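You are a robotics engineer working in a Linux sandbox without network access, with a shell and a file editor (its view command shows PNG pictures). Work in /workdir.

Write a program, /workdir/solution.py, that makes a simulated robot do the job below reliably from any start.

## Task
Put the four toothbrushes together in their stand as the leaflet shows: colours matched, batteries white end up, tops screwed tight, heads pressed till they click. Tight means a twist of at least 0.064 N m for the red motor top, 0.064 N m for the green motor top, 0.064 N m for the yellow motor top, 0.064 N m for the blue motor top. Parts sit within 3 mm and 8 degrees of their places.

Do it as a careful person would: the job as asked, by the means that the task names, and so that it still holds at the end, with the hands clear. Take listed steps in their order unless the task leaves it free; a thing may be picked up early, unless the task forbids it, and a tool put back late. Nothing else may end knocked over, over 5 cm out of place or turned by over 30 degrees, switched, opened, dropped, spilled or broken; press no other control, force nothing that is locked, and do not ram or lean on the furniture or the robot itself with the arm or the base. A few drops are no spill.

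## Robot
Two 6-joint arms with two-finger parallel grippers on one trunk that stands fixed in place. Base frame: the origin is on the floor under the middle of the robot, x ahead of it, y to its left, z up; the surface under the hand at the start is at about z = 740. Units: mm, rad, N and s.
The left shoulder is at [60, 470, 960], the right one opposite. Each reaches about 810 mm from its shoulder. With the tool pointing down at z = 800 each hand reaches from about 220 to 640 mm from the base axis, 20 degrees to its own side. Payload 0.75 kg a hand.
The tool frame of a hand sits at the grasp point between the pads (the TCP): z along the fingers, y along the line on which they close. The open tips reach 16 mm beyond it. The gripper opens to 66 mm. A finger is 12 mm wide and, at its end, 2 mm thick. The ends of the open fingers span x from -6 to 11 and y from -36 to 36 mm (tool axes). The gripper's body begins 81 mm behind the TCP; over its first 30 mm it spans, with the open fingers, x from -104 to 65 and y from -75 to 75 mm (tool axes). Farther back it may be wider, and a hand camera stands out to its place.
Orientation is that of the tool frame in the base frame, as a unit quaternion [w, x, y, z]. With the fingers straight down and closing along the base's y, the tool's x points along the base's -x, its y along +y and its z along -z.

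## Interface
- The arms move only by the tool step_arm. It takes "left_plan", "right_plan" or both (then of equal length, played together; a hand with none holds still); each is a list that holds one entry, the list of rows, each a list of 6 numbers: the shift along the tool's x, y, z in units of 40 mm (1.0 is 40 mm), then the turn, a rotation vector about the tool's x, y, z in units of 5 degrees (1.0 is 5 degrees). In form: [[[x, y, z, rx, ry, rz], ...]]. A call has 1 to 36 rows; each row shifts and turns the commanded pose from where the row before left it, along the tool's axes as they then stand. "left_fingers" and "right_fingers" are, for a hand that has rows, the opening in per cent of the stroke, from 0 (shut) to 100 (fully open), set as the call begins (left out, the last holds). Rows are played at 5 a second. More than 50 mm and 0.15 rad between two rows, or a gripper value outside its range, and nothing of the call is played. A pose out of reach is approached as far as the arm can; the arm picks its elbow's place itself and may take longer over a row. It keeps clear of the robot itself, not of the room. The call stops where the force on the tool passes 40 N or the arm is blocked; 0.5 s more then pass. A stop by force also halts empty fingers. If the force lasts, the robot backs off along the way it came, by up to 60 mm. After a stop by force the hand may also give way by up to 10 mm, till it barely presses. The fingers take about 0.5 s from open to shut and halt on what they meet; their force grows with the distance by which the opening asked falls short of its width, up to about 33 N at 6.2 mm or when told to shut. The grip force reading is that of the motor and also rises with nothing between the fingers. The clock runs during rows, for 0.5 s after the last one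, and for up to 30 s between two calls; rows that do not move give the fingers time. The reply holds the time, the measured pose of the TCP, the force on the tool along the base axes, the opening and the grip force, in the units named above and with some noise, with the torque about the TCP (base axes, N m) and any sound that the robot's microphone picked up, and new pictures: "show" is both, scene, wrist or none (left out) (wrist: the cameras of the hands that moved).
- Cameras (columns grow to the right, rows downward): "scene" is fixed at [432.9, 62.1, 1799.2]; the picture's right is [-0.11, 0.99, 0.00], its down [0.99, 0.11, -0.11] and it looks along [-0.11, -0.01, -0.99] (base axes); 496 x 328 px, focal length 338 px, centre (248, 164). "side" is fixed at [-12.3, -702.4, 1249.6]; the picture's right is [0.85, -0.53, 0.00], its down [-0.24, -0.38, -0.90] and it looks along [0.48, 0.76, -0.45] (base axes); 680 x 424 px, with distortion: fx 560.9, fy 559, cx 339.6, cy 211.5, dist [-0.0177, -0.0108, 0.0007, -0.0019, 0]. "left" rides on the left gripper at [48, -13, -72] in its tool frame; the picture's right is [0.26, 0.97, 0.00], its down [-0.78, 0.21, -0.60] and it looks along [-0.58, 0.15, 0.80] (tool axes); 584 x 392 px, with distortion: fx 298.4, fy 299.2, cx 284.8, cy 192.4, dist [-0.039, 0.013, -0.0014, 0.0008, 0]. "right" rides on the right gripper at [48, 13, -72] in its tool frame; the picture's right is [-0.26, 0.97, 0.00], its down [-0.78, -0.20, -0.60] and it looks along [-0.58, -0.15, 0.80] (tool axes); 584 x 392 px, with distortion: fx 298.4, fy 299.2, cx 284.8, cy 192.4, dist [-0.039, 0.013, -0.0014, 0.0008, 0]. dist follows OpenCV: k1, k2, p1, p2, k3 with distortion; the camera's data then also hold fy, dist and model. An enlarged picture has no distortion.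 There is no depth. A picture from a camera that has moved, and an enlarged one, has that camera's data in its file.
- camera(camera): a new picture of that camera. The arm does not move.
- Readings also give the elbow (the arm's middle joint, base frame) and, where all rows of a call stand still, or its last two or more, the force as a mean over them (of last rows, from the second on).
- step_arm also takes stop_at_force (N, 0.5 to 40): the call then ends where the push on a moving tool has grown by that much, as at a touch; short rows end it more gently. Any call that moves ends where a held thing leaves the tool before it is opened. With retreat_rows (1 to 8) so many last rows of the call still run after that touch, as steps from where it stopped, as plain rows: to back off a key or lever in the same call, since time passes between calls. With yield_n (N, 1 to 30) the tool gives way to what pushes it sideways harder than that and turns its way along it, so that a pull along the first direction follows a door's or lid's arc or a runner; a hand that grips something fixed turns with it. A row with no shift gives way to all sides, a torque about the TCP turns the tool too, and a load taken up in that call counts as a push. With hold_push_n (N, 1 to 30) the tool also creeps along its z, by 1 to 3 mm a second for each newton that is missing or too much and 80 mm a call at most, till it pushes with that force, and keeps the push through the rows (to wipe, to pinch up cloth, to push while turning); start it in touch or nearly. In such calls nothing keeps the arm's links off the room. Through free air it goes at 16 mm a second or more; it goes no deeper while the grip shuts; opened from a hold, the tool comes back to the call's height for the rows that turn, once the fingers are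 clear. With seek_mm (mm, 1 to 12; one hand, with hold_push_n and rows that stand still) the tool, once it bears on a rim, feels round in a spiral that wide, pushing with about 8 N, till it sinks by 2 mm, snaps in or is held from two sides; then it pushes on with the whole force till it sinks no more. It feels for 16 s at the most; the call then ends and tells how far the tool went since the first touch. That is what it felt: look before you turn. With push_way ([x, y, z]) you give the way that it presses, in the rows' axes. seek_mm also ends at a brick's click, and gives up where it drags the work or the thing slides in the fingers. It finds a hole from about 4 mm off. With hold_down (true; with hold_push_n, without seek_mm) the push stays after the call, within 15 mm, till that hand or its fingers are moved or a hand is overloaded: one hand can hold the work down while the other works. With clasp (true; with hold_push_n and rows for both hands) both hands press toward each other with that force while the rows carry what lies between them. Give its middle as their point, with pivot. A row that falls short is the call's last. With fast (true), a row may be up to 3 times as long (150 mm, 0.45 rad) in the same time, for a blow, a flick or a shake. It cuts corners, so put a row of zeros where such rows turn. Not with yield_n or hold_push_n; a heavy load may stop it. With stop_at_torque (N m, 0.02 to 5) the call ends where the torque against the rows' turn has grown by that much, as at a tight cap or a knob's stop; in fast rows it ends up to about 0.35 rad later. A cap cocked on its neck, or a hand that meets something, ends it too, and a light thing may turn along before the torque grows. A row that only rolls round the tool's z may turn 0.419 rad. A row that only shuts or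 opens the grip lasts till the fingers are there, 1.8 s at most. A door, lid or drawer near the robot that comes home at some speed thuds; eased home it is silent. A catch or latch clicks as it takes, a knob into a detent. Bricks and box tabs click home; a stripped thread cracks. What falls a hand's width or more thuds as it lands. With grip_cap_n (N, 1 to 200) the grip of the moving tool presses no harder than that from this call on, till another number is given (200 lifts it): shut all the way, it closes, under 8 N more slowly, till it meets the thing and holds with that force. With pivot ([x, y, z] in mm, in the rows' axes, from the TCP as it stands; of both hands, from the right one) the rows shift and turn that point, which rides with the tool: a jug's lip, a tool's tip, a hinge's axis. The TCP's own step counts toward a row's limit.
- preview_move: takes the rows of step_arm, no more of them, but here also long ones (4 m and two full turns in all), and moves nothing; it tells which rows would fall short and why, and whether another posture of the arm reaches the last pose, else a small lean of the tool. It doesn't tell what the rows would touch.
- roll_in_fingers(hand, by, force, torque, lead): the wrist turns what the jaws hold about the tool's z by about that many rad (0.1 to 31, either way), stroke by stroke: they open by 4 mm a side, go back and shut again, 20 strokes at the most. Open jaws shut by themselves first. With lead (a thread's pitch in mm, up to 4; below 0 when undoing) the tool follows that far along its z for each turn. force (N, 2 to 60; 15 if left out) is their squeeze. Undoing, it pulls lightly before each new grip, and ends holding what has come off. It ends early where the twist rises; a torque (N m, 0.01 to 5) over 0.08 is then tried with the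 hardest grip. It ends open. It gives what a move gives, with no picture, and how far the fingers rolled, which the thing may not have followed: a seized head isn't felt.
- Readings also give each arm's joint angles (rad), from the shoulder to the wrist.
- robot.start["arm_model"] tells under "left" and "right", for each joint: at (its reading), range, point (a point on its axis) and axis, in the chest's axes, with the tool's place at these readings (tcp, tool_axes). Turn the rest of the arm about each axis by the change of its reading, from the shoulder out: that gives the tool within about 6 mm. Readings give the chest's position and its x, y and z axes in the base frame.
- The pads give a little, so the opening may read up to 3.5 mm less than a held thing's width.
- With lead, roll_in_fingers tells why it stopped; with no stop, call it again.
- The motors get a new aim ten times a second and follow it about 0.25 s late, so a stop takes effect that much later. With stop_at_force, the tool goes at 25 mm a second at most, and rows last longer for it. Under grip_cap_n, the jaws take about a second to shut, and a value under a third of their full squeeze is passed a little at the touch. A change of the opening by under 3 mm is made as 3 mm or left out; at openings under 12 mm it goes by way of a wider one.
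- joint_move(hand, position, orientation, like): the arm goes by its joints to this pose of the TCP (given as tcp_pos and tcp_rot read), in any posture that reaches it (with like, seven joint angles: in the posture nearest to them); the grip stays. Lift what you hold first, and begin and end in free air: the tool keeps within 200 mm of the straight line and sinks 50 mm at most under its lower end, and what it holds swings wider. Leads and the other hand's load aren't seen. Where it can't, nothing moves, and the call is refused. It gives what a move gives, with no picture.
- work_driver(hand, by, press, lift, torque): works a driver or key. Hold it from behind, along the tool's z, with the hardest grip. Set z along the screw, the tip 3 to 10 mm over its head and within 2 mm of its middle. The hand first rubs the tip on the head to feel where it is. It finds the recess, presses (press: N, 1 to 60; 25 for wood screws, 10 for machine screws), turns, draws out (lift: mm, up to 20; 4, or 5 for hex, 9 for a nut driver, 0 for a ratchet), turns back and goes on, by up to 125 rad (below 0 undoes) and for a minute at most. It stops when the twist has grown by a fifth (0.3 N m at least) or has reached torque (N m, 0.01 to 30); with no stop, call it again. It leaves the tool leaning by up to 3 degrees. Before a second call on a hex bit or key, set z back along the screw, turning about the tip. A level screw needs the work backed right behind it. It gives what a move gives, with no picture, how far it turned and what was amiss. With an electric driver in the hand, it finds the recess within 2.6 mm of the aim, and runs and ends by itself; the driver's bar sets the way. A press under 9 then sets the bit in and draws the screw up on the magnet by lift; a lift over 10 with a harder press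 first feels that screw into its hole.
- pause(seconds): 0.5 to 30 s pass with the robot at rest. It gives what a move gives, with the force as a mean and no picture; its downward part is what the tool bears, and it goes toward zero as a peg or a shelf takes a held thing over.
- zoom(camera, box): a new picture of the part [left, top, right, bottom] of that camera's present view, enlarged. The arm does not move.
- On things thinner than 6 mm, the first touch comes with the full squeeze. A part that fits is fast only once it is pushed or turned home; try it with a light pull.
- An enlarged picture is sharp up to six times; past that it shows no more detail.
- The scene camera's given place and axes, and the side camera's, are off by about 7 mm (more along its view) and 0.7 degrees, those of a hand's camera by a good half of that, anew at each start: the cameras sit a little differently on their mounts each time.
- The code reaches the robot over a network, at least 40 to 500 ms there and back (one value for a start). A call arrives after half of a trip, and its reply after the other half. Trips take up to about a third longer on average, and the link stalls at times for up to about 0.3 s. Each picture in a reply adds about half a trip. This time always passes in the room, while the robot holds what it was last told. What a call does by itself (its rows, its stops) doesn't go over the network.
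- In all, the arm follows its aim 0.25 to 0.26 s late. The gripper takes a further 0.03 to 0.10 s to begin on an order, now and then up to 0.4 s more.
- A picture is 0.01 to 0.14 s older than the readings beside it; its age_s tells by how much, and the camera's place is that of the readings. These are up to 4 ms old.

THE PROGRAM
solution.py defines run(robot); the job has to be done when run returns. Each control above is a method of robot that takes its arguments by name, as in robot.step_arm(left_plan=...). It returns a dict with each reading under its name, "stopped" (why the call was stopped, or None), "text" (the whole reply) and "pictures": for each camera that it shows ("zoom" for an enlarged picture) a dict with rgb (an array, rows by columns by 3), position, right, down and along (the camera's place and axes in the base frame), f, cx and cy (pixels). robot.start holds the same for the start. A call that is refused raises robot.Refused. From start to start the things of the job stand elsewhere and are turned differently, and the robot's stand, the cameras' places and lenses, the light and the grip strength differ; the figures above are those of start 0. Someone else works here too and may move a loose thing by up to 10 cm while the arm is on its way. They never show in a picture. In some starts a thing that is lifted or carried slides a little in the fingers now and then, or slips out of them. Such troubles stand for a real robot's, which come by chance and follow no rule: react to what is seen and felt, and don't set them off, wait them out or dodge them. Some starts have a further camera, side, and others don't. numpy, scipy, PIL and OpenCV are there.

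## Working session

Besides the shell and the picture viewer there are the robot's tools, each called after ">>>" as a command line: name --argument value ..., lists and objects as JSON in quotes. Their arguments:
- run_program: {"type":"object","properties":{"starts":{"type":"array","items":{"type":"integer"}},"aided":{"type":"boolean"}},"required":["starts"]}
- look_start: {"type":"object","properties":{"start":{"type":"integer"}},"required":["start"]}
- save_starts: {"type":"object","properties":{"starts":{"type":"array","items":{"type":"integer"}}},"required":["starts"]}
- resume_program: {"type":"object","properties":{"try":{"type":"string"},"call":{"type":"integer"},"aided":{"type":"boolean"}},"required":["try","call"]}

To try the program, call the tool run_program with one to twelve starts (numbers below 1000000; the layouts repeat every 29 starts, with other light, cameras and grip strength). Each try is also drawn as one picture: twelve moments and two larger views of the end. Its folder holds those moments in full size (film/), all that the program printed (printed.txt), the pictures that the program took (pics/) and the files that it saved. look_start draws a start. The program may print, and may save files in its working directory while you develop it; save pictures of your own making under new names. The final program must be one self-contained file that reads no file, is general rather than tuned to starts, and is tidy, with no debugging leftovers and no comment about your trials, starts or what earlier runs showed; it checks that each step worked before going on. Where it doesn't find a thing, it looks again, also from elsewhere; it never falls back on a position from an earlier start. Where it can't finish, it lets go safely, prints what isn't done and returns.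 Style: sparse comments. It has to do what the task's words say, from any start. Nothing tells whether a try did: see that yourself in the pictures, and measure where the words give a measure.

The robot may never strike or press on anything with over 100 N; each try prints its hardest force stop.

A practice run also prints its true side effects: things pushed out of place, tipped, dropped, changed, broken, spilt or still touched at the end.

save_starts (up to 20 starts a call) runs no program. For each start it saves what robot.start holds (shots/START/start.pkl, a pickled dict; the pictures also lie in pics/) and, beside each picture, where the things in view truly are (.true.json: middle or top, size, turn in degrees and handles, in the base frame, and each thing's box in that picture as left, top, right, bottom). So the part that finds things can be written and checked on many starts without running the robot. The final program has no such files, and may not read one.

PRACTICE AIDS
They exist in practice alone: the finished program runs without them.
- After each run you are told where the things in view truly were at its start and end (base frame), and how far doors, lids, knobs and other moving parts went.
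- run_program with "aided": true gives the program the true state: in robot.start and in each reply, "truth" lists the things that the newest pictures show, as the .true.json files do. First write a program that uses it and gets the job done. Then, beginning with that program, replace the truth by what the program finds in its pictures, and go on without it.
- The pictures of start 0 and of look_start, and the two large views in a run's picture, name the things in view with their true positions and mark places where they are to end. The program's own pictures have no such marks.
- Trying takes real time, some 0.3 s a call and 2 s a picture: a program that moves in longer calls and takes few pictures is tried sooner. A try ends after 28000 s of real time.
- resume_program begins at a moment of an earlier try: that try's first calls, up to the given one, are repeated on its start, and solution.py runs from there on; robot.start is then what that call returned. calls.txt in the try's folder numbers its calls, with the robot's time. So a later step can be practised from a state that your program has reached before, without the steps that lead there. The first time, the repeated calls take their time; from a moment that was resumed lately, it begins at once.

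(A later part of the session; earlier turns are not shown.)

```bash
cd /workdir && cat src/40_arm*
```

```text
# ---------------------------------------------------------------- arms

UPPER_ARM, FOREARM, HAND = np.array([59.55, 0, 300]), 300.0, 199.744
TOOL = rot_y(np.pi / 2)
DOWN = rot_y(np.pi)
STROKE = 66.0
JOINTS = [0, 1, 3, 4, 5, 6]
# calibration: shift of the base, joint offsets, sag of the joints per N m, camera mount
SPREAD = np.r_[[12, 12, 6], np.array([2, 1, 1, 4, 2, 3]) * DEG,
               np.array([1e-3, 0.04, 0.08, 0.5, 0.5, 0.5]) * DEG, [4, 4, 6], [0.45 * DEG] * 3]
SOFTNESS = 1e-3 / np.array([200, 270, 450, 150, 300, 20])
SLACK = certainty([0.3, 0.3, 0.3, 0.07, 0.07, 0.07])


class Link:
    """The robot and its latest readings."""

    def __init__(self, robot):
        self.robot, self.readings = robot, robot.start

    def call(self, control, **arguments):
        try:
            reply = getattr(self.robot, control)(**arguments)
        except self.robot.Refused as refusal:
            raise Trouble(f'{control} was refused: {refusal}') from None
        if 'left_tcp_pos' in reply:
            self.readings = reply
        return reply


class Arm:
    """An arm with its calibration. q are true joint angles, read and command those of the motors."""

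    def __init__(self, link, side):
        self.link, self.side, self.sign = link, side, 1 if side == 'right' else -1
        start = link.readings
        model = start['arm_model'][side]
        self.shoulder = np.add(start['chest position'], model['point'][1]).round()
        self.low, self.high = np.array(model['range'])[JOINTS].T
        self.mount = inv(self.read_pose()) @ camera_pose(start['pictures'][side])
        self.fix, self.spread = np.zeros(len(SPREAD)), np.diag(SPREAD ** 2)
        self.sightings = []
        self.opening, self.held, self.hold = STROKE, None, None
        self.nudge, self.doubt = np.zeros(3), 4 * np.eye(3)
        self.refresh()
        self.command, self.sense, self.wider = self.read, np.ones(6), np.zeros(6)

    def reading(self, name):
        return self.link.readings[f'{self.side}_{name}']

    def read_pose(self):
        return pose(Rotation.from_quat(np.roll(self.reading('tcp_rot'), -1)).as_matrix(),
                    self.reading('tcp_pos'))

    def chain(self, q):
        """The tool's pose, a point on each joint's axis, and the axes."""
        s = self.sign
        R1 = rot_z(s * q[0])
        elbow = self.shoulder + R1 @ rot_y(q[1]) @ UPPER_ARM
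        R3 = R1 @ rot_y(q[1] + q[2] - np.pi / 2)
        wrist = elbow + FOREARM * R3[:, 0]
        R5 = R3 @ rot_x(s * q[3]) @ rot_y(q[4])
        T = pose(R5 @ rot_x(s * q[5]) @ TOOL, wrist + HAND * R5[:, 0])
        return (T, np.array([self.shoulder, self.shoulder, elbow, wrist, wrist, wrist]),
                np.array([s * UP, R1[:, 1], R1[:, 1], s * R3[:, 0], R5[:, 1], s * R5[:, 0]]))

    def jacobian(self, q, about):
        _, points, axes = self.chain(q)
        return np.vstack([np.cross(axes, about - self.base - points).T, axes.T])

    def weight(self, q):
        """Roughly the torque of gravity at each joint."""
        T, points, axes = self.chain(q)
        moment = np.zeros((6, 3))
        for mass, centre, joints in ((0.8, 0.3 * points[1] + 0.7 * points[2], 2),
                                     (0.8, points[2:4].mean(0), 3),
                                     (0.9, apply(T, [-8, 0, -105]), 6)):
            moment[:joints] += mass * (centre - points[:joints])
        return 0.00981 * (moment[:, 0] * axes[:, 1] - moment[:, 1] * axes[:, 0])

    def error(self, q):
        return self.fix[3:9] + self.fix[9:15] * self.weight(q)

    @property
    def base(self):
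        return self.fix[:3] + self.nudge

    def tool(self, q):
        return shifted(self.chain(q)[0], self.base)

    @property
    def camera(self):
        """The camera's pose in the tool's axes."""
        return self.mount @ pose(exp_rot(self.fix[18:]), self.fix[15:18])

    def solve_all(self, T):
        """Joint angles for poses of the tool, and the room that they leave to every limit."""
        x, y, z = np.moveaxis(T[..., :3, 3] - self.base - HAND * T[..., :3, 2] - self.shoulder, -1, 0)
        a, r = norm(UPPER_ARM), np.hypot(x, y)
        d = np.hypot(r, z)
        lean = np.arctan2(r, z) - np.arccos(np.clip((a * a + d * d - FOREARM ** 2) / (2 * a * d), -1, 1))
        heading, pitch = np.arctan2(y, x), np.arctan2(a * np.cos(lean) - z, r - a * np.sin(lean))
        M = np.swapaxes(rot_z(heading) @ rot_y(pitch), -1, -2) @ T[..., :3, :3] @ TOOL.T
        q2, s = lean - np.arctan2(UPPER_ARM[0], UPPER_ARM[2]), self.sign
        q = np.stack([s * heading, q2, pitch + np.pi / 2 - q2, s * np.arctan2(M[..., 1, 0], -M[..., 2, 0]),
                      np.arccos(np.clip(M[..., 0, 0], -1, 1)), s * np.arctan2(M[..., 0, 1], M[..., 0, 2])], -1)
        motors = q - self.fix[3:9]
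        room = np.minimum(motors - self.low, self.high - motors).min(-1)
        return q, np.min([room, (a + FOREARM - 1 - d) / 100, (r - 110) / 200, (q[..., 4] - 0.2) / 2], 0)

    def solve(self, T, margin=0.05):
        q, room = self.solve_all(T)
        return q if room > margin else None

    def refresh(self):
        """Take in the readings; the tool's pose adds digits to the joint angles."""
        q, T = np.array(self.reading('joint angles'))[JOINTS], self.read_pose()
        model = self.chain(q)[0]
        scale = np.array([10] * 3 + [1600] * 3)
        J = self.jacobian(q, model[:3, 3] + self.base) * scale[:, None]
        self.read = q + np.linalg.solve(J.T @ J + np.eye(6) * 1e7,
                                        J.T @ (twist(model, T, model[:3, 3]) * scale))
        self.q = self.read + self.error(self.read)
        self.T = self.tool(self.q)
        if self.held:
            self.held.T = self.T @ self.hold

    def balls(self, opening=0):
        """The hand and what it holds, in the tool's axes."""
        hand = hand_balls(max(self.reading('gripper_width'), opening), self.sign)
        return np.vstack([hand, self.held.balls(self.hold)]) if self.held else hand

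    def bulk(self, *poses):
        """The forearm as it stands and the hand, there and at more poses, as balls."""
        elbow, wrist = self.chain(self.q)[1][2:4] + self.base
        forearm = np.c_[np.linspace(elbow, wrist, 8), np.full(8, 42)]
        return np.vstack([forearm] + [placed(T, self.balls()) for T in (self.T, *poses)])

    def aim(self, target, distance, R, down=-0.25):
        """The pose with these axes from which the camera sees the target ahead of the fingers."""
        C = self.camera
        return pose(R, target - R @ (distance * C[:3, :3] @ unit([0, down, 1]) + C[:3, 3]))

    def correct(self, shift):
        """Take the hand to lie this far from where it was thought to be, until it travels on."""
        self.nudge = self.nudge + shift
        self.refresh()

    def camera_at(self, read):
        """The camera's true pose at these motor angles and its change with the calibration."""
        q = read + self.error(read)
        T = self.tool(q) @ self.camera
        J = self.jacobian(q, T[:3, 3])
        return T, np.hstack([np.eye(6, 3), J, J * self.weight(read), np.kron(np.eye(2), T[:3, :3])])

    def learn(self, read, T, H, g):
        """Add a sighting of the stand and fit the calibration to all of them."""
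        slack = H @ np.linalg.inv(H + SLACK)
        self.sightings.append((read, T, H - slack @ H, g - slack @ g))
        self.nudge = np.zeros(3)
        for _ in range(4 if len(self.sightings) < 10 else 1):
            A, b = np.diag(SPREAD ** -2.0), -self.fix / SPREAD ** 2
            for read, T, H, g in self.sightings:
                model, J = self.camera_at(read)
                off = twist(T, model, T[:3, 3])
                trust = 1 if len(self.sightings) < 10 else 1 / (1 + off @ H @ off / 60)
                A, b = A + trust * J.T @ H @ J, b + trust * J.T @ (g - H @ off)
            self.spread = np.linalg.inv(A)
            self.fix = self.fix + self.spread @ b
        self.refresh()

    def lag(self, q, sense):
        """How far friction leaves the motors from their command as they turn up (1) or down (-1)."""
        load = self.weight(q)[1]
        return np.where(sense > 0, [-2.3, -1.3 * load, -5.5, -2, 0.5, -3],
                        [2.3, 3.7 * load, 2.5, 2, 4, 3]) * 1e-3 - sense * self.wider

    def follow(self, path, opening=None, rest=0, free=True, **options):
        """Go through true joint angles, one to a row, with commands that take up the friction."""
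        at, before, commands = self.read, self.sense, [self.command]
        for q in path:
            want = q - self.error(q)
            moves = np.abs(want - at) > 8e-4
            self.sense = np.where(moves, np.sign(want - at), self.sense)
            at = np.where(moves, want, at)
            commands.append(np.where(moves, at - self.lag(q, self.sense), commands[-1]))
        reply = self.play(commands + commands[-1:] * rest, opening, **options)
        if free:
            surprise = (self.read - at) * (commands[-1] != commands[0])
            self.command = self.command + 0.55 * surprise
            self.wider = np.clip(self.wider - 0.06 * surprise * (self.sense - before), -1.5e-3, 6e-3)
        return reply

    def play(self, commands, opening=None, show=None, **options):
        """Send a chain of motor commands, of which the first is the present one."""
        rows, A = [], self.chain(commands[0])[0]
        for a, b in zip(commands, commands[1:]):
            D, roll = inv(A) @ self.chain(b)[0], (a == b)[:5].all()
            count = int(max(norm(D[:3, 3]) / 44, norm(log_rot(D[:3, :3])) / (0.4 if roll else 0.135))) + 1
            for k in range(1, count + 1):
                B = self.chain(a + (b - a) * k / count)[0]
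                D, A = inv(A) @ B, B
                rows.append(np.r_[D[:3, 3] / 40, log_rot(D[:3, :3]) / (5 * DEG)].round(9).tolist())
        if opening is not None and not self.held:
            self.opening = float(np.clip(opening, 0, STROKE))
            options[f'{self.side}_fingers'] = 100 * self.opening / STROKE
        rows = rows or [[0.0] * 6]
        while rows:
            batch, rows = rows[:36], rows[36:]
            if show and not rows:
                options['show'] = show
            reply = self.link.call('step_arm', **{f'{self.side}_plan': [batch]}, **options)
            if reply['stopped']:
                break
        self.refresh()
        self.command = commands[-1]
        if reply['stopped']:
            self.command = self.read
        elif 'hold_push_n' in options:
            self.recover_command(A[:3, :3])
        if reply['stopped'] and 'hold_push_n' not in options:
            raise Trouble(reply['stopped'])
        return reply

    def recover_command(self, R):
        """A push has moved the command. It has kept its axes R; the joints with little play tell the rest."""
        guess = self.read - self.lag(self.q, self.sense)
        J = self.jacobian(guess, np.zeros(3))[3:]
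        gain = J.T * np.array([2, 14, 6, 3, 3, 4])[:, None] ** 2
        self.command = guess + gain @ np.linalg.solve(J @ gain, log_rot(R @ self.chain(guess)[0][:3, :3].T))

    def straight(self, T, step=20, start=None):
        """Joint angles along the straight way to a pose, or None."""
        A = self.T if start is None else start
        d = twist(A, T, A[:3, 3])
        count = int(max(norm(d[:3]) / step, norm(d[3:]) / 0.1)) + 1
        path = [self.solve(twisted(A, d * k / count, A[:3, 3]), 0) for k in range(count + 1)]
        if any(q is None for q in path) or np.abs(np.diff(path, axis=0)).max() > 0.6:
            return None
        return path[1:]

    def swing(self, q, start=None):
        """Joint angles along an even turn of all joints, easing out at the end."""
        q0 = self.q if start is None else start
        poses = [self.chain(q0 + (q - q0) * t)[0] for t in np.linspace(0, 1, 7)]
        steps = np.array([twist(a, b, a[:3, 3]) for a, b in zip(poses, poses[1:])])
        count = int(6 * max(norm(steps[:, :3]).max() / 40, norm(steps[:, 3:]).max() / 0.13)) + 1
        return [q0 + (q - q0) * t for t in np.r_[1:count, count - 0.3, count] / count]

    def foot(self, T):
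        """The point that fine moves are for: the foot of the held part, else the grasp point."""
        return (T @ self.hold if self.held else T)[:3, 3]

    def line(self, T, step=20, **options):
        """Go straight. The shoulder has much play, so the other joints spare it a small turn back."""
        path = self.straight(T, step)
        if path is None:
            raise Trouble('the straight way is out of reach')
        ahead = (np.array(path)[:, 1] - self.q[1]) * self.sense[1]
        behind = np.maximum.accumulate(np.maximum(ahead, 0)) - ahead
        if behind.max() < 0.01:
            K = np.linalg.inv(self.jacobian(path[-1], self.foot(T))) * [0.15, 0.15, 0.7, 0.01, 0.01, 0.01]
            path = path + np.outer(behind * self.sense[1], K @ K[1] / (K[1] @ K[1]))
        return self.follow(path, **options)

    def settle(self, T, step, across, along, way=UP, **options):
        """Go to a pose, and correct till it is met closely enough across a way and along it."""
        self.line(T, step, rest=1, **options)
        for _ in range(3):
            off = self.foot(T) - self.foot(self.T)
            if norm(np.cross(off, way)) < across and abs(off @ way) < along:
                break
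            self.line(shifted(T, -np.clip(off @ way, -along / 2, along / 2) * way), rest=1)
        if norm(self.foot(T) - self.foot(self.T)) > along + 6:
            raise Trouble(f'the {self.side} hand does not get to its place')

    def close(self, width, force=200):
        self.follow([], opening=0, rest=3, grip_cap_n=force)
        if not self.grips(width):
            raise Trouble('the fingers did not close on the part')

    def grips(self, width):
        return -3.5 < self.reading('gripper_width') - width < 1.5

    def open(self, opening):
        self.held = None
        self.follow([], opening=opening, rest=2)

    def bear_down(self, force, path=(), rest=0, **options):
        """Keep pushing straight down, through a path or at rest. The shoulder's play is taken up first."""
        self.sense = np.where(np.arange(6) == 1, 1, self.sense)
        play = (self.read - self.lag(self.q, self.sense) - self.command) * (np.arange(6) == 1)
        if play[1] > 0.008:
            self.play([self.command, self.command + play])
        return self.follow(path, rest=rest, free=False, hold_push_n=force,
                           push_way=(-self.T[2, :3]).tolist(), **options)

    def draw(self, poses, rest):
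        """Go through some poses while bearing down lightly, and go on bearing down."""
        path, start = [], self.T
        for T in poses:
            T = shifted(T, (self.foot(self.T) - self.foot(T))[2] * UP)
            leg, start = self.straight(T, 1.6, start), T
            if leg is None:
                raise Trouble('the straight way is out of reach')
            path += leg
        path = np.array(path)
        path[:, 1] = np.maximum.accumulate(np.maximum(path[:, 1], self.q[1]))
        self.bear_down(2.5, [self.q] * 2 + list(path), rest)

    def press(self, forces):
        """Press straight down with one force after the other, till it clicks; then ease off."""
        start, trim = self.T, np.zeros(6)
        J = self.jacobian(self.q, start[:3, 3])
        self.sense = np.where(J[2] < 0, 1, -1)
        lag = self.lag(self.q, self.sense)
        for force in forces:
            T = shifted(start, (self.T[2, 3] - start[2, 3]) * UP)
            q = self.solve_all(T)[0]
            reply = self.play([self.command] + [q - self.error(q) - lag - force * SOFTNESS * J[2] + trim] * 3)
            trim += 0.7 * np.linalg.solve(J, twist(self.T, T, T[:3, 3]) * [1, 1, 0, 1, 1, 1])
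            clicked = any(word in reply['text'] for word in ('click', 'snap'))
            if clicked:
                break
        self.play([self.command] + [self.read - lag] * 2)
        return clicked
```

```bash
cd /workdir && cat src/55_plans*
```

```text
# ---------------------------------------------------------------- planning

AMPLE = 25.0
TILTS, SPINS = np.arange(-170, 181, 10) * DEG, np.arange(0, 360, 10) * DEG
# grips: height on the part's axis, how far the finger tips reach past it, spare opening, cost
GRIPS = {'handle': [(58, 10, 10, 0), (58, 6, 10, 0.5), (46, 9, 10, 0.6), (56, 3, 6, 2), (26, 5, 7, 2)],
         'battery': [(36, 6, 10, 0), (35, 3.5, 10, 0.4), (34, 2, 6, 1.5), (20, 3, 7, 2)],
         'top': [(30, 10, 10, 0), (30, 6, 10, 0.5), (37, 7, 8, 1), (30, 3, 6, 2), (11, 4, 6, 2.5)],
         'ring': [(4.4, 5, 10, 0), (4.4, 2.8, 10, 0), (5.2, 1.8, 10, 0.3), (6.2, 0.8, 10, 0.8), (6.2, 1, 5, 2)],
         'head': [(17, 7, 10, 0), (16, 3.5, 10, 0.6), (17, 5, 6, 1.5)]}
# a part is drawn across its entry with a lean, so that its low edge catches: the lean, and from where to where
LEAN = {'handle': 7 * DEG, 'battery': 10 * DEG, 'top': -7 * DEG, 'ring': 0, 'head': 0}
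DRAW = {'handle': (-1.8, 1.5), 'battery': (-1.8, 5), 'top': (-3, 7), 'ring': (0, 0), 'head': (0, 0)}
# straight moves at a grasp: back along the fingers, and up
PICKING = [(0, 0), (15, 0), (35, 0), (65, 0), (0, 20), (0, 45)]
PLACING = [(0, 0), (0, 20), (0, 45), (0, 70)]


def tool_axes(heading, tilt):
    return rot_z(heading) @ rot_y(-tilt) @ DOWN


def grasp(height, depth, heading, tilt):
    """The tool's pose in the axes of a part."""
    R = tool_axes(heading, tilt)
    return pose(R, np.multiply.outer(height, UP) + (np.asarray(depth)[..., None] - 16) * R[..., 2])


def backed(T, back, up=0):
    return shifted(T, up * UP - back * T[..., :3, 2])


def grasps(kind):
    """All grasps of a part by grip, tilt and spin, their openings and what they cost in themselves."""
    height, depth, spare, cost = np.array(GRIPS[kind]).T[..., None, None]
    G = grasp(height, depth, SPINS, TILTS[:, None])
    cost = cost + np.zeros(G.shape[:3])
    if kind == 'head':
        on_bristles = (np.abs(np.sin(SPINS)) > 0.52) & (np.abs(TILTS)[:, None] < 55 * DEG)
        cost += np.where(on_bristles, np.inf, 2 * np.sin(SPINS) ** 2)
    return G, WIDTH[kind] + spare.ravel(), cost


class World:
    """Everything that stands on the table."""

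    def __init__(self, stand):
        self.stand, self.parts, self.leaflet, self.cloths = stand, [], None, None
        self.brushes = {c: Brush(c, stand.hole(c, FLOOR)) for c in stand.colours}

    def things(self, *without):
        return [t for t in self.parts + list(self.brushes.values()) if t.solids and t not in without]

    def perched(self, part):
        return any(norm((part.middle - brush.foot)[:2]) < 15 for brush in self.brushes.values())

    def fixtures(self, X):
        """The distance from the wall at the table's left end and from the robot's platform and bases."""
        x, y, z = np.moveaxis(X, -1, 0)
        return np.min([590 - apply(inv(self.stand.T), X)[..., 1], np.maximum(x - 200, z - 845),
                       np.maximum(np.hypot(x - 60, np.abs(y) - 470) - 105, z - 1000)], 0)

    def room(self, T, balls, skip=(), other=None, ground=True):
        """The room that balls leave as they ride with each of the poses T. other are more balls."""
        X, r = apply(T, balls[:, :3]), balls[:, 3]
        room = np.full(X.shape[:-1], AMPLE)
        if ground and len(X):
            room = np.min([room, (self.stand.distance(X) - r) * np.where(r < 4.5, 8, 1), self.fixtures(X) - r], 0)
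        if self.leaflet and len(X):
            soft = self.cloths.distance(X) - r
            room = np.min([room, self.leaflet.distance(X) - r + 2, 4 + np.maximum(soft, soft / 6)], 0)
        low, high = X.min((0, 1), initial=np.inf), X.max((0, 1), initial=-np.inf)
        for thing in self.things(*skip):
            middle, reach = thing.middle, thing.length / 2 + 8 + AMPLE
            if norm(middle - np.clip(middle, low, high)) < reach + r.max():
                near = norm(X - middle) < reach + r
                steady = 2 * (abs(thing.axis[2]) < 0.5)
                room[near] = np.minimum(room[near], thing.distance(X[near]) - (near * r)[near] + steady)
        for ball in () if other is None else other:
            if norm(ball[:3] - np.clip(ball[:3], low, high)) < AMPLE + ball[3] + r.max():
                room = np.minimum(room, norm(X - ball[:3]) - r - ball[3] - 3)
        return room.min(-1)

    def cost(self, arm, T, opening, moves, skip=(), other=None, margin=0):
        """How awkward tool poses are for an arm, with the straight moves that start at them."""
        shape, T = T.shape[:-2], T.reshape(-1, 4, 4)
        cost, balls = np.full(len(T), np.inf), hand_balls(opening, arm.sign)
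        q, slack = arm.solve_all(T)
        good = np.flatnonzero((slack > 0.08) & (T[:, 2, 2] < 0.4))
        room = np.full(len(T), AMPLE)
        for move in moves:
            moved = backed(T[good], *move)
            there, spare = arm.solve_all(moved)
            room[good] = np.minimum(room[good], self.room(moved, balls, skip, other) - margin)
            good = good[(spare > 0.03) & (np.abs(there - q[good]).max(-1) < 1) & (room[good] > -1.5)]
        tight = 8 / np.maximum(room[good], 1.5) + 4 * np.maximum(1.5 - room[good], 0)
        cost[good] = (tight + 0.12 / np.minimum(slack[good], 0.5) + 0.15 * np.abs(q[good, 3])
                      + 0.05 * np.abs(q[good, 5]) + 0.4 / (q[good, 2] - 0.19) ** 2 + 1 + T[good, 2, 2])
        return cost.reshape(shape)


# an arm takes a part with one grasp; at the goal, the same grasp may have another spin
Move = namedtuple('Move', 'cost arm take give opening goal final')
# an arm turns a top clockwise through these tool poses, given in the axes of the brush
Stroke = namedtuple('Stroke', 'cost arm poses sweep')


class Planner:
    """Plans how a part gets to a goal, if need be by way of a place where the grip is changed."""

    def __init__(self, world, arms, part, avoid=()):
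        self.world, self.arms, self.part = world, arms, part
        self.G, self.openings, self.own = grasps(part.kind)
        for G in avoid:
            self.own = self.own + 3 * (norm(self.G[..., :3, 2] - G[:3, 2]) < 0.3)

    def costs(self, arm, T, moves):
        return np.array([self.world.cost(arm, T @ G, opening, moves, [self.part])
                         for G, opening in zip(self.G, self.openings)])

    def taking(self, arm):
        """Of grasps that are equally good, the one nearest to the present posture is better."""
        way = np.abs(arm.solve_all(self.part.T @ self.G)[0] - arm.q).max(-1)
        return self.costs(arm, self.part.T, PICKING) + np.minimum(way, 0.6)

    def seating(self, arm, goal):
        """Grasps are better from above, and where the camera sees the part's foot."""
        camera = self.G @ arm.camera
        foot = apply(inv(camera), np.zeros(3))
        return (self.costs(arm, goal, PLACING) + (TILTS[:, None] / 1.1) ** 2
                + ramp(-foot[..., 1] / np.maximum(foot[..., 2], 1), 0.4, 0.6)
                + 1.5 * ramp(unit(camera[..., :3, 3])[..., 2], 0.96, 0.99))

    def pair(self, arm, taking, giving, goal):
        if self.part.kind == 'head':
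            total = taking + giving + self.own
            take = give = np.unravel_index(total.argmin(), total.shape)
        else:
            total = (taking + self.own).min(-1) + giving.min(-1)
            grip = np.unravel_index(total.argmin(), total.shape)
            take, give = (*grip, (taking + self.own)[grip].argmin()), (*grip, giving[grip].argmin())
        return Move(total.min(), arm, self.G[take], self.G[give], self.openings[take[0]], goal, True)

    def rest_poses(self):
        """Poses on free spots of the mat and the table where the part could be set down."""
        stand, part = self.world.stand, self.part
        spots = grid((290, 520), (-400, 400), 10)
        spots[:, 2] = stand.ground(spots)
        rim = circle(0, part.length / 2 + 12, count=12)[0]
        spots = spots[(np.ptp(stand.ground(spots[:, None] + rim), axis=1) == 0) & (spots[:, 2] < DECK)]
        free = np.min([stand.distance(spots + 70 * UP), self.world.cloths.distance(spots)]
                      + [thing.distance(spots + 10 * UP) for thing in self.world.things(part)], 0)
        score = (np.minimum(free, 90) + 8 * np.minimum(stand.distance(spots[:, None] + rim + 9 * UP).min(1), 9)
                 - 0.05 * norm(spots - part.middle) - 0.2 * np.abs(spots[:, 0] - 380) + 2 * (spots[:, 2] - TABLE))
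        lying = rot_z(np.arange(0, 360, 45) * DEG) @ rot_y(np.pi / 2)
        hull = Part(part.kind, part.colour, np.eye(4)).hull() - part.length / 2 * UP
        for _ in range(4):
            spot = spots[score.argmax()]
            score[norm(spots - spot) < 130] -= 1000
            for R in [np.eye(3), *lying]:
                yield pose(R, spot - (hull @ R[2]).min() * UP - part.length / 2 * R[:, 2])

    def plan(self, goal):
        takings = {arm: self.taking(arm) for arm in self.arms}
        seatings = {arm: self.seating(arm, goal) for arm in self.arms}
        best = min((self.pair(arm, takings[arm], seatings[arm], goal) for arm in self.arms), key=by_cost)
        least = min((cost + self.own).min() for cost in takings.values()) + 7
        for count, T in enumerate(self.rest_poses()):
            if best.cost < least + count / 3:
                break
            there = {arm: self.costs(arm, T, PICKING) for arm in self.arms}
            first = min((self.pair(arm, takings[arm], there[arm], T) for arm in self.arms), key=by_cost)
            then = min(self.pair(arm, there[arm], seatings[arm], goal).cost for arm in self.arms)
            first = first._replace(cost=first.cost + min(then, 50) + 0.5 * (T[2, 2] < 0.5), final=False)
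            best = min(best, first, key=by_cost)
        if best.cost == np.inf:
            raise Trouble(f'there is no way to take the {self.part}')
        return best


def by_cost(option):
    return option.cost


def plan_draw(world, arm, goal):
    """The way along which a held part is best drawn into its entry, and its lean for that.
    The shoulder should not have to rise while it pushes."""
    ways, best = circle(0, 1, count=12)[0], (np.inf, EX, 0 * EX)
    upright = arm.solve_all(goal @ inv(arm.hold))[0]
    for way, share in product(ways, (1, 0.6)):
        lean = share * LEAN[arm.held.kind] * np.cross(UP, way)
        start, end = (twisted(goal, np.r_[d * way, lean], goal[:3, 3]) @ inv(arm.hold) for d in (-2, 4))
        shoulder = [arm.solve_all(start)[0][1], arm.solve_all(end)[0][1], upright[1]]
        cost = (world.cost(arm, end, arm.reading('gripper_width'), PLACING[:2], [arm.held])
                + np.maximum(-np.diff(shoulder), 0) @ [300, 100] - 5 * share)
        best = min(best, (cost, way, lean), key=lambda option: option[0])
    return best[1:]


def plan_stroke(world, arm, brush, other=None):
    """The best turn that an arm can give the top of a brush: long if it works alone, else short."""
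    headings, tilts = np.arange(0, -360, -5) * DEG, np.arange(-30, 91, 6) * DEG
    G = grasp(SEAT['top'] + 33, 9, headings, tilts[:, None])
    T = pose(p=brush.foot) @ G
    costs = world.cost(arm, T, WIDTH['top'] + 10, [(0, 0), (25, 0), (60, 0)], [brush], other)
    best = Stroke(np.inf, arm, None, 0)
    for poses, cost, q in zip(G, costs, arm.solve_all(T)[0]):
        cost = np.where(np.abs(q - np.roll(q, 1, 0)).max(1) < 0.45, cost, np.inf)
        for count in (4, 6, 10, 13, 19, 25, 31, 37, 46, 56, 61)[:None if other is None else 3]:
            spans = (np.arange(len(cost))[:, None] + np.arange(count)) % len(cost)
            total = cost[spans].max(1) + (140 if other is None else 25) / (count - 1)
            if total.min() < best.cost:
                best = Stroke(total.min(), arm, poses[spans[total.argmin()]], (count - 1) * 5 * DEG)
    return best


def plan_hold(world, arms, brush):
    """The arm and the grasp with which to hold a handle, and the stroke of the other arm."""
    headings, tilts = np.arange(0, 360, 5) * DEG, np.arange(60, 91, 5) * DEG
    G = grasp(np.array([46, 52, 58])[:, None, None], 6, headings, tilts[:, None]).reshape(-1, 4, 4)
    T, best = pose(p=brush.foot) @ G, (np.inf,)
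    for holder, turner in (arms, arms[::-1]):
        costs = world.cost(holder, T, WIDTH['handle'] + 8, [(0, 0), (25, 0), (55, 0)], [brush])
        for _ in range(8):
            k = costs.argmin()
            if costs[k] + 2 < best[0]:
                stroke = plan_stroke(world, turner, brush, placed(T[k], hand_balls(WIDTH['handle'], holder.sign)))
                if costs[k] + stroke.cost < best[0]:
                    best = (costs[k] + stroke.cost, holder, G[k], stroke)
            costs[norm(G[:, :3, 2] - G[k, :3, 2]) < 0.15] += 3
    if len(best) == 1:
        raise Trouble(f'the two hands do not fit round the {brush}')
    return best[1:]
```

```bash
cd /workdir && cat src/60_handling*
```

```text
# ---------------------------------------------------------------- moving about and handling parts

PARK = np.array([0, -0.8, 2, 0, 1.5, 0])
# changes of shoulder and elbow that take the hand up and in
RAISES = [np.array([0, -a, b, 0, 0, 0]) for a, b in
          ((0.04, 0), (0.12, 0), (0.2, 0), (0.3, 0.15), (0.42, 0.15), (0.6, 0.4))]
# views in the stand's axes for the left arm: x, y, distance, heading, tilt, roll
CALIBRATION = [(0, 60, 330, 40, 20, -40), (0, 90, 260, 45, 15, -95), (0, 60, 260, 45, 10, 15),
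               (0, 60, 260, -20, 45, 20), (0, 30, 260, 70, 35, -40), (0, -30, 280, 30, 50, -30),
               (0, 30, 220, 0, 25, -80), (0, -40, 240, 40, 15, 30)]
SURVEY = [(-140, -20, 310, 80, 15, 0), (-80, 60, 320, 45, 0, 0), (-150, 250, 300, -50, 5, 0),
          (-60, 270, 320, 0, -5, 0), (110, 280, 320, 35, 15, 0), (110, 280, 340, -20, 20, 0)]
LOOSE = ([(kind, colour) for kind in ('top', 'handle') for colour in COLOURS] + [('battery', 'purple')] * 4
         + [('head', 'cyan')] * 4 + [('ring', colour) for colour in COLOURS])


class Hands:
    """Both arms, their eyes and what they know of the table."""

    def __init__(self, robot):
        self.link = Link(robot)
        self.arms = [Arm(self.link, side) for side in ('left', 'right')]
        self.eyes = Eyes(self.link, self.arms)
        self.world, self.loose, self.stale, self.surveys = None, list(LOOSE), True, 0

    def other(self, arm):
        return self.arms[arm is self.arms[0]]

    def room(self, arm, poses, opening=0, skip=()):
        return self.world.room(np.array(poses), arm.balls(opening), [arm.held, *skip], self.other(arm).bulk())

    def swing(self, arm, q, **options):
        """Go to a posture over everything that is in the way."""
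        arm.correct(-arm.nudge)
        best = (np.inf,)
        for i, j in sorted(np.ndindex(len(RAISES), len(RAISES)), key=sum):
            stops = [arm.q, arm.q + RAISES[i], q + RAISES[j], q][i == 0:]
            stops[0] = arm.q
            path = [p for a, b in zip(stops, stops[1:]) for p in arm.swing(b, a)]
            fine = np.linspace([arm.q] + path[:-1], path, 3)[1:].swapaxes(0, 1).reshape(-1, 6)
            poses = np.array([arm.T] + [arm.tool(p) for p in fine])
            room = self.room(arm, poses, options.get('opening', 0))
            gone = np.r_[0, np.cumsum(norm(np.diff(poses[:, :3, 3], axis=0)))]
            lack = (np.min([room[0] + 0.2 * gone, room[-1] + 0.2 * (gone[-1] - gone)], 0).clip(None, 22) - room).max()
            if lack < best[0] - 1 and ((arm.low < fine) & (fine < arm.high + 0.05))[:, 1:3].all():
                best = (lack, path, room.min() - min(room[0], room[-1], 2))
            if lack < 2:
                break
        if len(best) == 1 or best[2] < 0:
            raise Trouble('no free way was found')
        return arm.follow(best[1], **options)

    def travel(self, arm, T, alone=True, **options):
        q = arm.solve(T, 0.01)
        if q is None:
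            raise Trouble('a pose is out of reach')
        if alone:
            self.park(self.other(arm))
        return self.swing(arm, q, **options)

    def park(self, arm):
        if np.abs(arm.q - PARK).max() > 0.15:
            self.swing(arm, PARK)

    def withdraw(self, arm, skip=(), distance=45, prefer=UP):
        """Back out along the straight way that leaves the most room."""
        ways = [prefer, UP, -arm.T[:3, 2], *unit(UP + circle(0, 0.4, count=8)[0]), *unit(UP + circle(0, 1, count=8)[0])]
        rooms = [self.room(arm, shifted(arm.T, np.outer([0.15, 0.3, 0.5, 0.75, 1], way) * distance), skip=skip)
                 .clip(None, 6).mean() + 1.5 * way @ prefer for way in ways]
        for k in np.argsort(rooms)[::-1]:
            path = arm.straight(shifted(arm.T, distance * ways[k]), 12)
            if path:
                return arm.follow(path)

    def view(self, arm, reply=None):
        reply = reply or self.link.call('camera', camera=arm.side)
        return self.eyes.hand_view(arm, reply['pictures'][arm.side], self.world.things())

    def watch(self, spy, target, skip, poses=(), tried=()):
        """Post a hand where it sees a point from aside while the other goes through some poses."""
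        world, other = self.world, self.other(spy)
        R = tool_axes(np.arange(-100, 101, 10) * DEG, np.arange(25, 66, 10)[:, None] * DEG).reshape(-1, 3, 3)
        T = np.array([spy.aim(target, distance, axes) for axes in R for distance in (190, 225, 260)])
        sights = apply(T, spy.camera[:3, 3]) - target
        rays = pose(np.array([turn_onto(UP, way) for way in unit(sights)]), target)
        beam = np.c_[np.outer(np.arange(8, 170, 7), UP), np.full(24, 4)]
        free = world.room(rays, beam, skip, placed((*poses, other.T)[0], other.balls()), ground=False)
        behind = world.leaflet.distance(apply(rays, np.outer(np.arange(40, 400, 20), -UP))).min(1)
        cost = (world.cost(spy, T, STROKE, [(0, 0), (30, 0)], other=other.bulk(*poses), margin=6)
                + 3 * ramp(free, 8, -8) + ramp(behind, 30, 10) + 12 * (rays[:, 2, 2] - 0.36) ** 2 + norm(sights) / 150)
        for view in tried:
            cost += 3 * ramp(unit(sights) @ unit(view.eye - target), 0.85, 0.97)
        for _ in range(4):
            k = cost.argmin()
            try:
                return self.view(spy, self.travel(spy, T[k], alone=False, opening=STROKE, rest=2, show='wrist'))
            except Trouble:
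                cost[norm(T[:, :3, 3] - T[k, :3, 3]) < 50] = np.inf
        raise Trouble(f'the {spy.side} hand finds no place to watch from')

    def tour(self, arm, stations, turn=0):
        views = []
        for x, y, distance, heading, tilt, roll in stations:
            R = tool_axes(arm.sign * (heading + turn) * DEG, tilt * DEG) @ rot_z(-arm.sign * roll * DEG)
            T = arm.aim(apply(self.world.stand.T, [x, -arm.sign * y, DECK - 8]), distance, R)
            if arm.solve(T) is not None and T[2, 3] > FLOOR + 120:
                try:
                    views.append(self.view(arm, self.travel(arm, T, opening=STROKE, rest=2, show='wrist')))
                except Trouble:
                    continue
        return views

    def calibrate(self):
        for arm in self.arms:
            arm.follow(arm.swing(PARK))
        self.scene_views()
        self.world = World(self.eyes.stand)
        for arm in self.arms:
            for turn in (0, 15, -15):
                if len(arm.sightings) < 6:
                    self.tour(arm, CALIBRATION, turn)
            if len(arm.sightings) < 6:
                raise Trouble(f'the {arm.side} hand does not see the stand')

    def scene_views(self):
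        for name in ['scene', 'scene'] + ['side'] * ('side' in self.eyes.gains):
            try:
                return self.eyes.fixed_views(name)
            except Trouble:
                continue
        if self.world is None:
            raise Trouble('the stand is not to be seen')
        return []

    def survey(self):
        """Find all loose parts afresh, each time from somewhat other places."""
        world, turn = self.world, (0, 18, -18)[self.surveys % 3]
        views = [view for arm in self.arms[::-1] for view in self.tour(arm, SURVEY, turn)]
        for arm in self.arms:
            self.park(arm)
        views += self.scene_views()
        world.leaflet, world.cloths = world.leaflet or Leaflet(views, world.stand), Cloths(views)
        spots = grid((200, 780), (-520, 620), 4)
        spots = spots[world.cloths.distance(spots + TABLE * UP) > 8]
        world.parts, self.stale, self.surveys = [], False, self.surveys + 1
        for kind, colour in self.loose:
            part = search(kind, colour, views, spots, world.stand, world.things(), [world.leaflet])
            if part:
                part.T = shifted(part.T, -world.stand.distance(part.hull()).min() * UP)
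                world.parts.append(part)

    def refind(self, part, view, radius):
        """Seek a part near its last place in one view."""
        stand, others = self.world.stand, self.world.things(part)
        starts = [shifted(part.T, min(radius / 3, 7) * way) for way in (0 * UP, EX, -EX, EY, -EY)]
        perched = self.world.perched(part)
        found = not perched and search(part.kind, part.colour, [view], around(part.middle, radius, 1.5 + radius / 50),
                                       stand, others)
        best = (0.45, None)
        for T in starts + ([found.T] if found else []):
            trial = Part(part.kind, part.colour, T)
            share = fit_part(trial, [view], resting(trial, 5, 2), (6, 3.5, 2, 1.2, 0.8), others)
            share -= 0.02 * abs(stand.distance(trial.hull()).min()) * (not perched)
            if share > best[0] + 0.02:
                best = (share, trial.T)
        part.T = part.T if best[1] is None else best[1]
        return best[1] is not None

    def audit(self, view, but):
        """Make sure that the loose parts in a view are still where they were."""
        for part in self.world.parts:
            X, normals, names = part.surface()
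            own = (names == part.colour) & (apply(part.T, X)[:, 2] > part.middle[2] - 6)
            uv = view.project(apply(part.T, X[own]))
            if part is not but and not self.world.perched(part) and view.shows(uv, 15).all() and norm(view.eye - part.middle) < 400:
                evidence = Evidence([view], self.world.things(part))
                spots = around(part.T[:3, 3], 6, 3) + part.T[2, 3] * UP
                shown = evidence.share(part.colour, spots, X[own] @ part.T[:3, :3].T).max()
                seen = view.at(evidence.free[0], uv).mean()
                hides_itself = part.kind == 'battery' and abs(unit(view.eye - part.middle) @ part.axis) > 0.9
                if seen > 0.8 and shown < 0.05 and not hides_itself and not self.refind(part, view, 120):
                    self.stale = True
                    raise Trouble(f'the {part} has been moved')

    def measure(self, arm, part, view):
        """Measure a loose part and its neighbours in a hand's view. False if it lies elsewhere."""
        world, before = self.world, part.middle
        if not self.refind(part, view, 20) and not self.refind(part, view, 130):
            self.stale = True
            raise Trouble(f'the {part} is not where it was')
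        if norm(part.middle - before) > 30:
            return False
        close = self.eyes.close_up(arm, swollen(part.hull(), 10))
        self.refind(part, close, 6)
        if not world.perched(part):
            sunk = np.clip(-world.stand.distance(part.hull()).min(), -5, 5) * UP
            part.T, view.T = shifted(part.T, sunk), shifted(view.T, sunk)
            arm.correct(sunk)
        self.audit(view, part)
        for other in world.parts:
            if other is not part and norm(other.middle - part.middle) < 100:
                trial = copy(other)
                if fit_part(trial, [view], resting(trial, 3, 0.3), (5, 3, 1.5, 1), world.things(other)) > 0.55:
                    other.T = trial.T
        return True

    def grip(self, part, goal, avoid):
        """Close a hand on a part with a grasp that suits the goal, or a place where the grip can be changed."""
        move = Planner(self.world, self.arms, part, avoid).plan(goal)
        for attempt in range(5):
            arm = move.arm
            view = self.view(arm, self.travel(arm, self.standoff(part, move), opening=move.opening,
                                              rest=2, show='wrist'))
            measured = self.measure(arm, part, view)
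            move = Planner(self.world, [arm] if attempt > 1 and measured else self.arms, part, avoid).plan(goal)
            way = twist(arm.T, self.standoff(part, move), arm.T[:3, 3])
            if measured and move.arm is arm and norm(way[:3]) < 35 and norm(way[3:]) < 25 * DEG:
                break
        else:
            raise Trouble(f'no grasp of the {part} was settled on')
        T = part.T @ move.take
        avoid.append(move.take)
        if norm(way[:3]) > 4 or norm(way[3:]) > 3 * DEG:
            arm.settle(backed(self.standoff(part, move), -10), 10, 3.5, 9, T[:3, 2], opening=move.opening)
        arm.settle(backed(T, 8), 10, 1.2, 3, T[:3, 2], opening=move.opening)
        arm.settle(T, 4, 1.5, 1.5)
        arm.close(WIDTH[part.kind])
        arm.held, arm.hold = part, shifted(inv(move.give), apply(inv(arm.T), T[:3, 3]) * [1, 0, 1])
        arm.refresh()
        return move

    def standoff(self, part, move):
        T = part.T @ move.take
        proud = 16 - apply(inv(T), part.hull())[:, 2].min()
        for back in np.arange(proud + 26, 0, -8):
            if move.arm.solve(backed(T, back), 0.03) is not None:
                break
        return backed(T, back)

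    def see_held(self, arm, own, second=None, others=()):
        """Measure how a part sits in the fingers, even if it has slid or swung in them. False if it is not seen.
        A second view, of the other hand, also tells where the fingers are."""
        part, views = arm.held, [own, second] if second else [own]
        if arm.reading('gripper_width') < 2:
            raise Trouble(f'the {part} has slipped out')
        if second:
            arm.doubt = arm.doubt + 0.4 * np.eye(3)
            own.doubt, second.doubt = 0 * arm.doubt, arm.doubt + self.other(arm).doubt

        def fit(T, play):
            trial, spread = Part(part.kind, part.colour, T), np.linalg.inv(certainty(play, arm.T[:3, :3]))
            spread[3:, 3:] += np.outer(trial.axis, trial.axis) * (12 * DEG) ** 2
            share = fit_part(trial, views, np.linalg.inv(spread), others=others, focus=0)
            return share * (trial.distance(apply(arm.T, 10 * UP)) < 8), trial.T, views[-1].slip

        best = fit(part.T, [1.5, 0.8, 1.5, 1.5, 4, 1.5])
        if best[0] < 0.6:
            other = max((fit(T, [3, 0.8, 3, 1.5, 8, 1.5]) for T in slides(arm, views, others)), key=lambda f: f[0])
            best = other if other[0] > best[0] + 0.08 else best
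        share, T, slip = best
        if share > 0.36:
            arm.hold = inv(arm.T) @ T
            arm.correct(arm.doubt @ np.linalg.solve(second.doubt, slip) if second else 0)
        return share > 0.36

    def set_down(self, arm, goal, opening):
        part = arm.held
        reply = self.travel(arm, shifted(goal @ inv(arm.hold), 40 * UP), rest=2, show='wrist')
        view = self.view(arm, reply)
        self.audit(view, part)
        self.see_held(arm, view)
        self.see_held(arm, self.eyes.close_up(arm, swollen(part.hull(), 10)))
        T = goal @ inv(arm.hold)
        arm.line(shifted(T, 25 * UP), 8)
        arm.line(shifted(T, 6 * UP), 6)
        arm.bear_down(1.5, rest=7)
        arm.open(opening)
        part.T = shifted(goal, (part.middle - apply(goal, part.length / 2 * UP)) * [1, 1, 0])
        self.withdraw(arm, prefer=-arm.T[:3, 2])

    def put_away(self, arm):
        """Set down whatever a hand holds, on the handiest free spot."""
        part, opening = arm.held, WIDTH[arm.held.kind] + 10
        goals = np.array([T @ pose(rot_z(SPINS)) for T in Planner(self.world, [arm], part).rest_poses()])
        for drop in (0, 4, 10, 20):
            there = shifted(goals.reshape(-1, 4, 4), drop * UP)
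            cost = self.world.cost(arm, there @ inv(arm.hold), opening, PLACING, [part])
            cost += 30 * bool(drop) * there[:, 2, 2]
            if cost.min() < np.inf:
                self.stale = self.stale or drop > 0
                return self.set_down(arm, there[cost.argmin()], opening)
        raise Trouble(f'there is no place for the {part}')

    def let_go(self):
        """Bring both hands to a safe, empty state, whatever has happened."""
        for arm in sorted(self.arms, key=lambda arm: -arm.T[2, 3]):
            for _ in range(3):
                try:
                    if arm.held and arm.reading('gripper_width') < 2:
                        arm.held, self.stale = None, True
                    if not arm.held and arm.opening == 0:
                        arm.open(arm.reading('gripper_width') + 9)
                    if self.room(arm, [arm.T])[0] < 12:
                        self.withdraw(arm, prefer=UP if arm.held else -arm.T[:3, 2])
                    if arm.held:
                        self.put_away(arm)
                    break
                except Trouble:
                    self.stale = True


def swollen(X, margin):
    return X + margin * unit(X - X.mean(0))
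```

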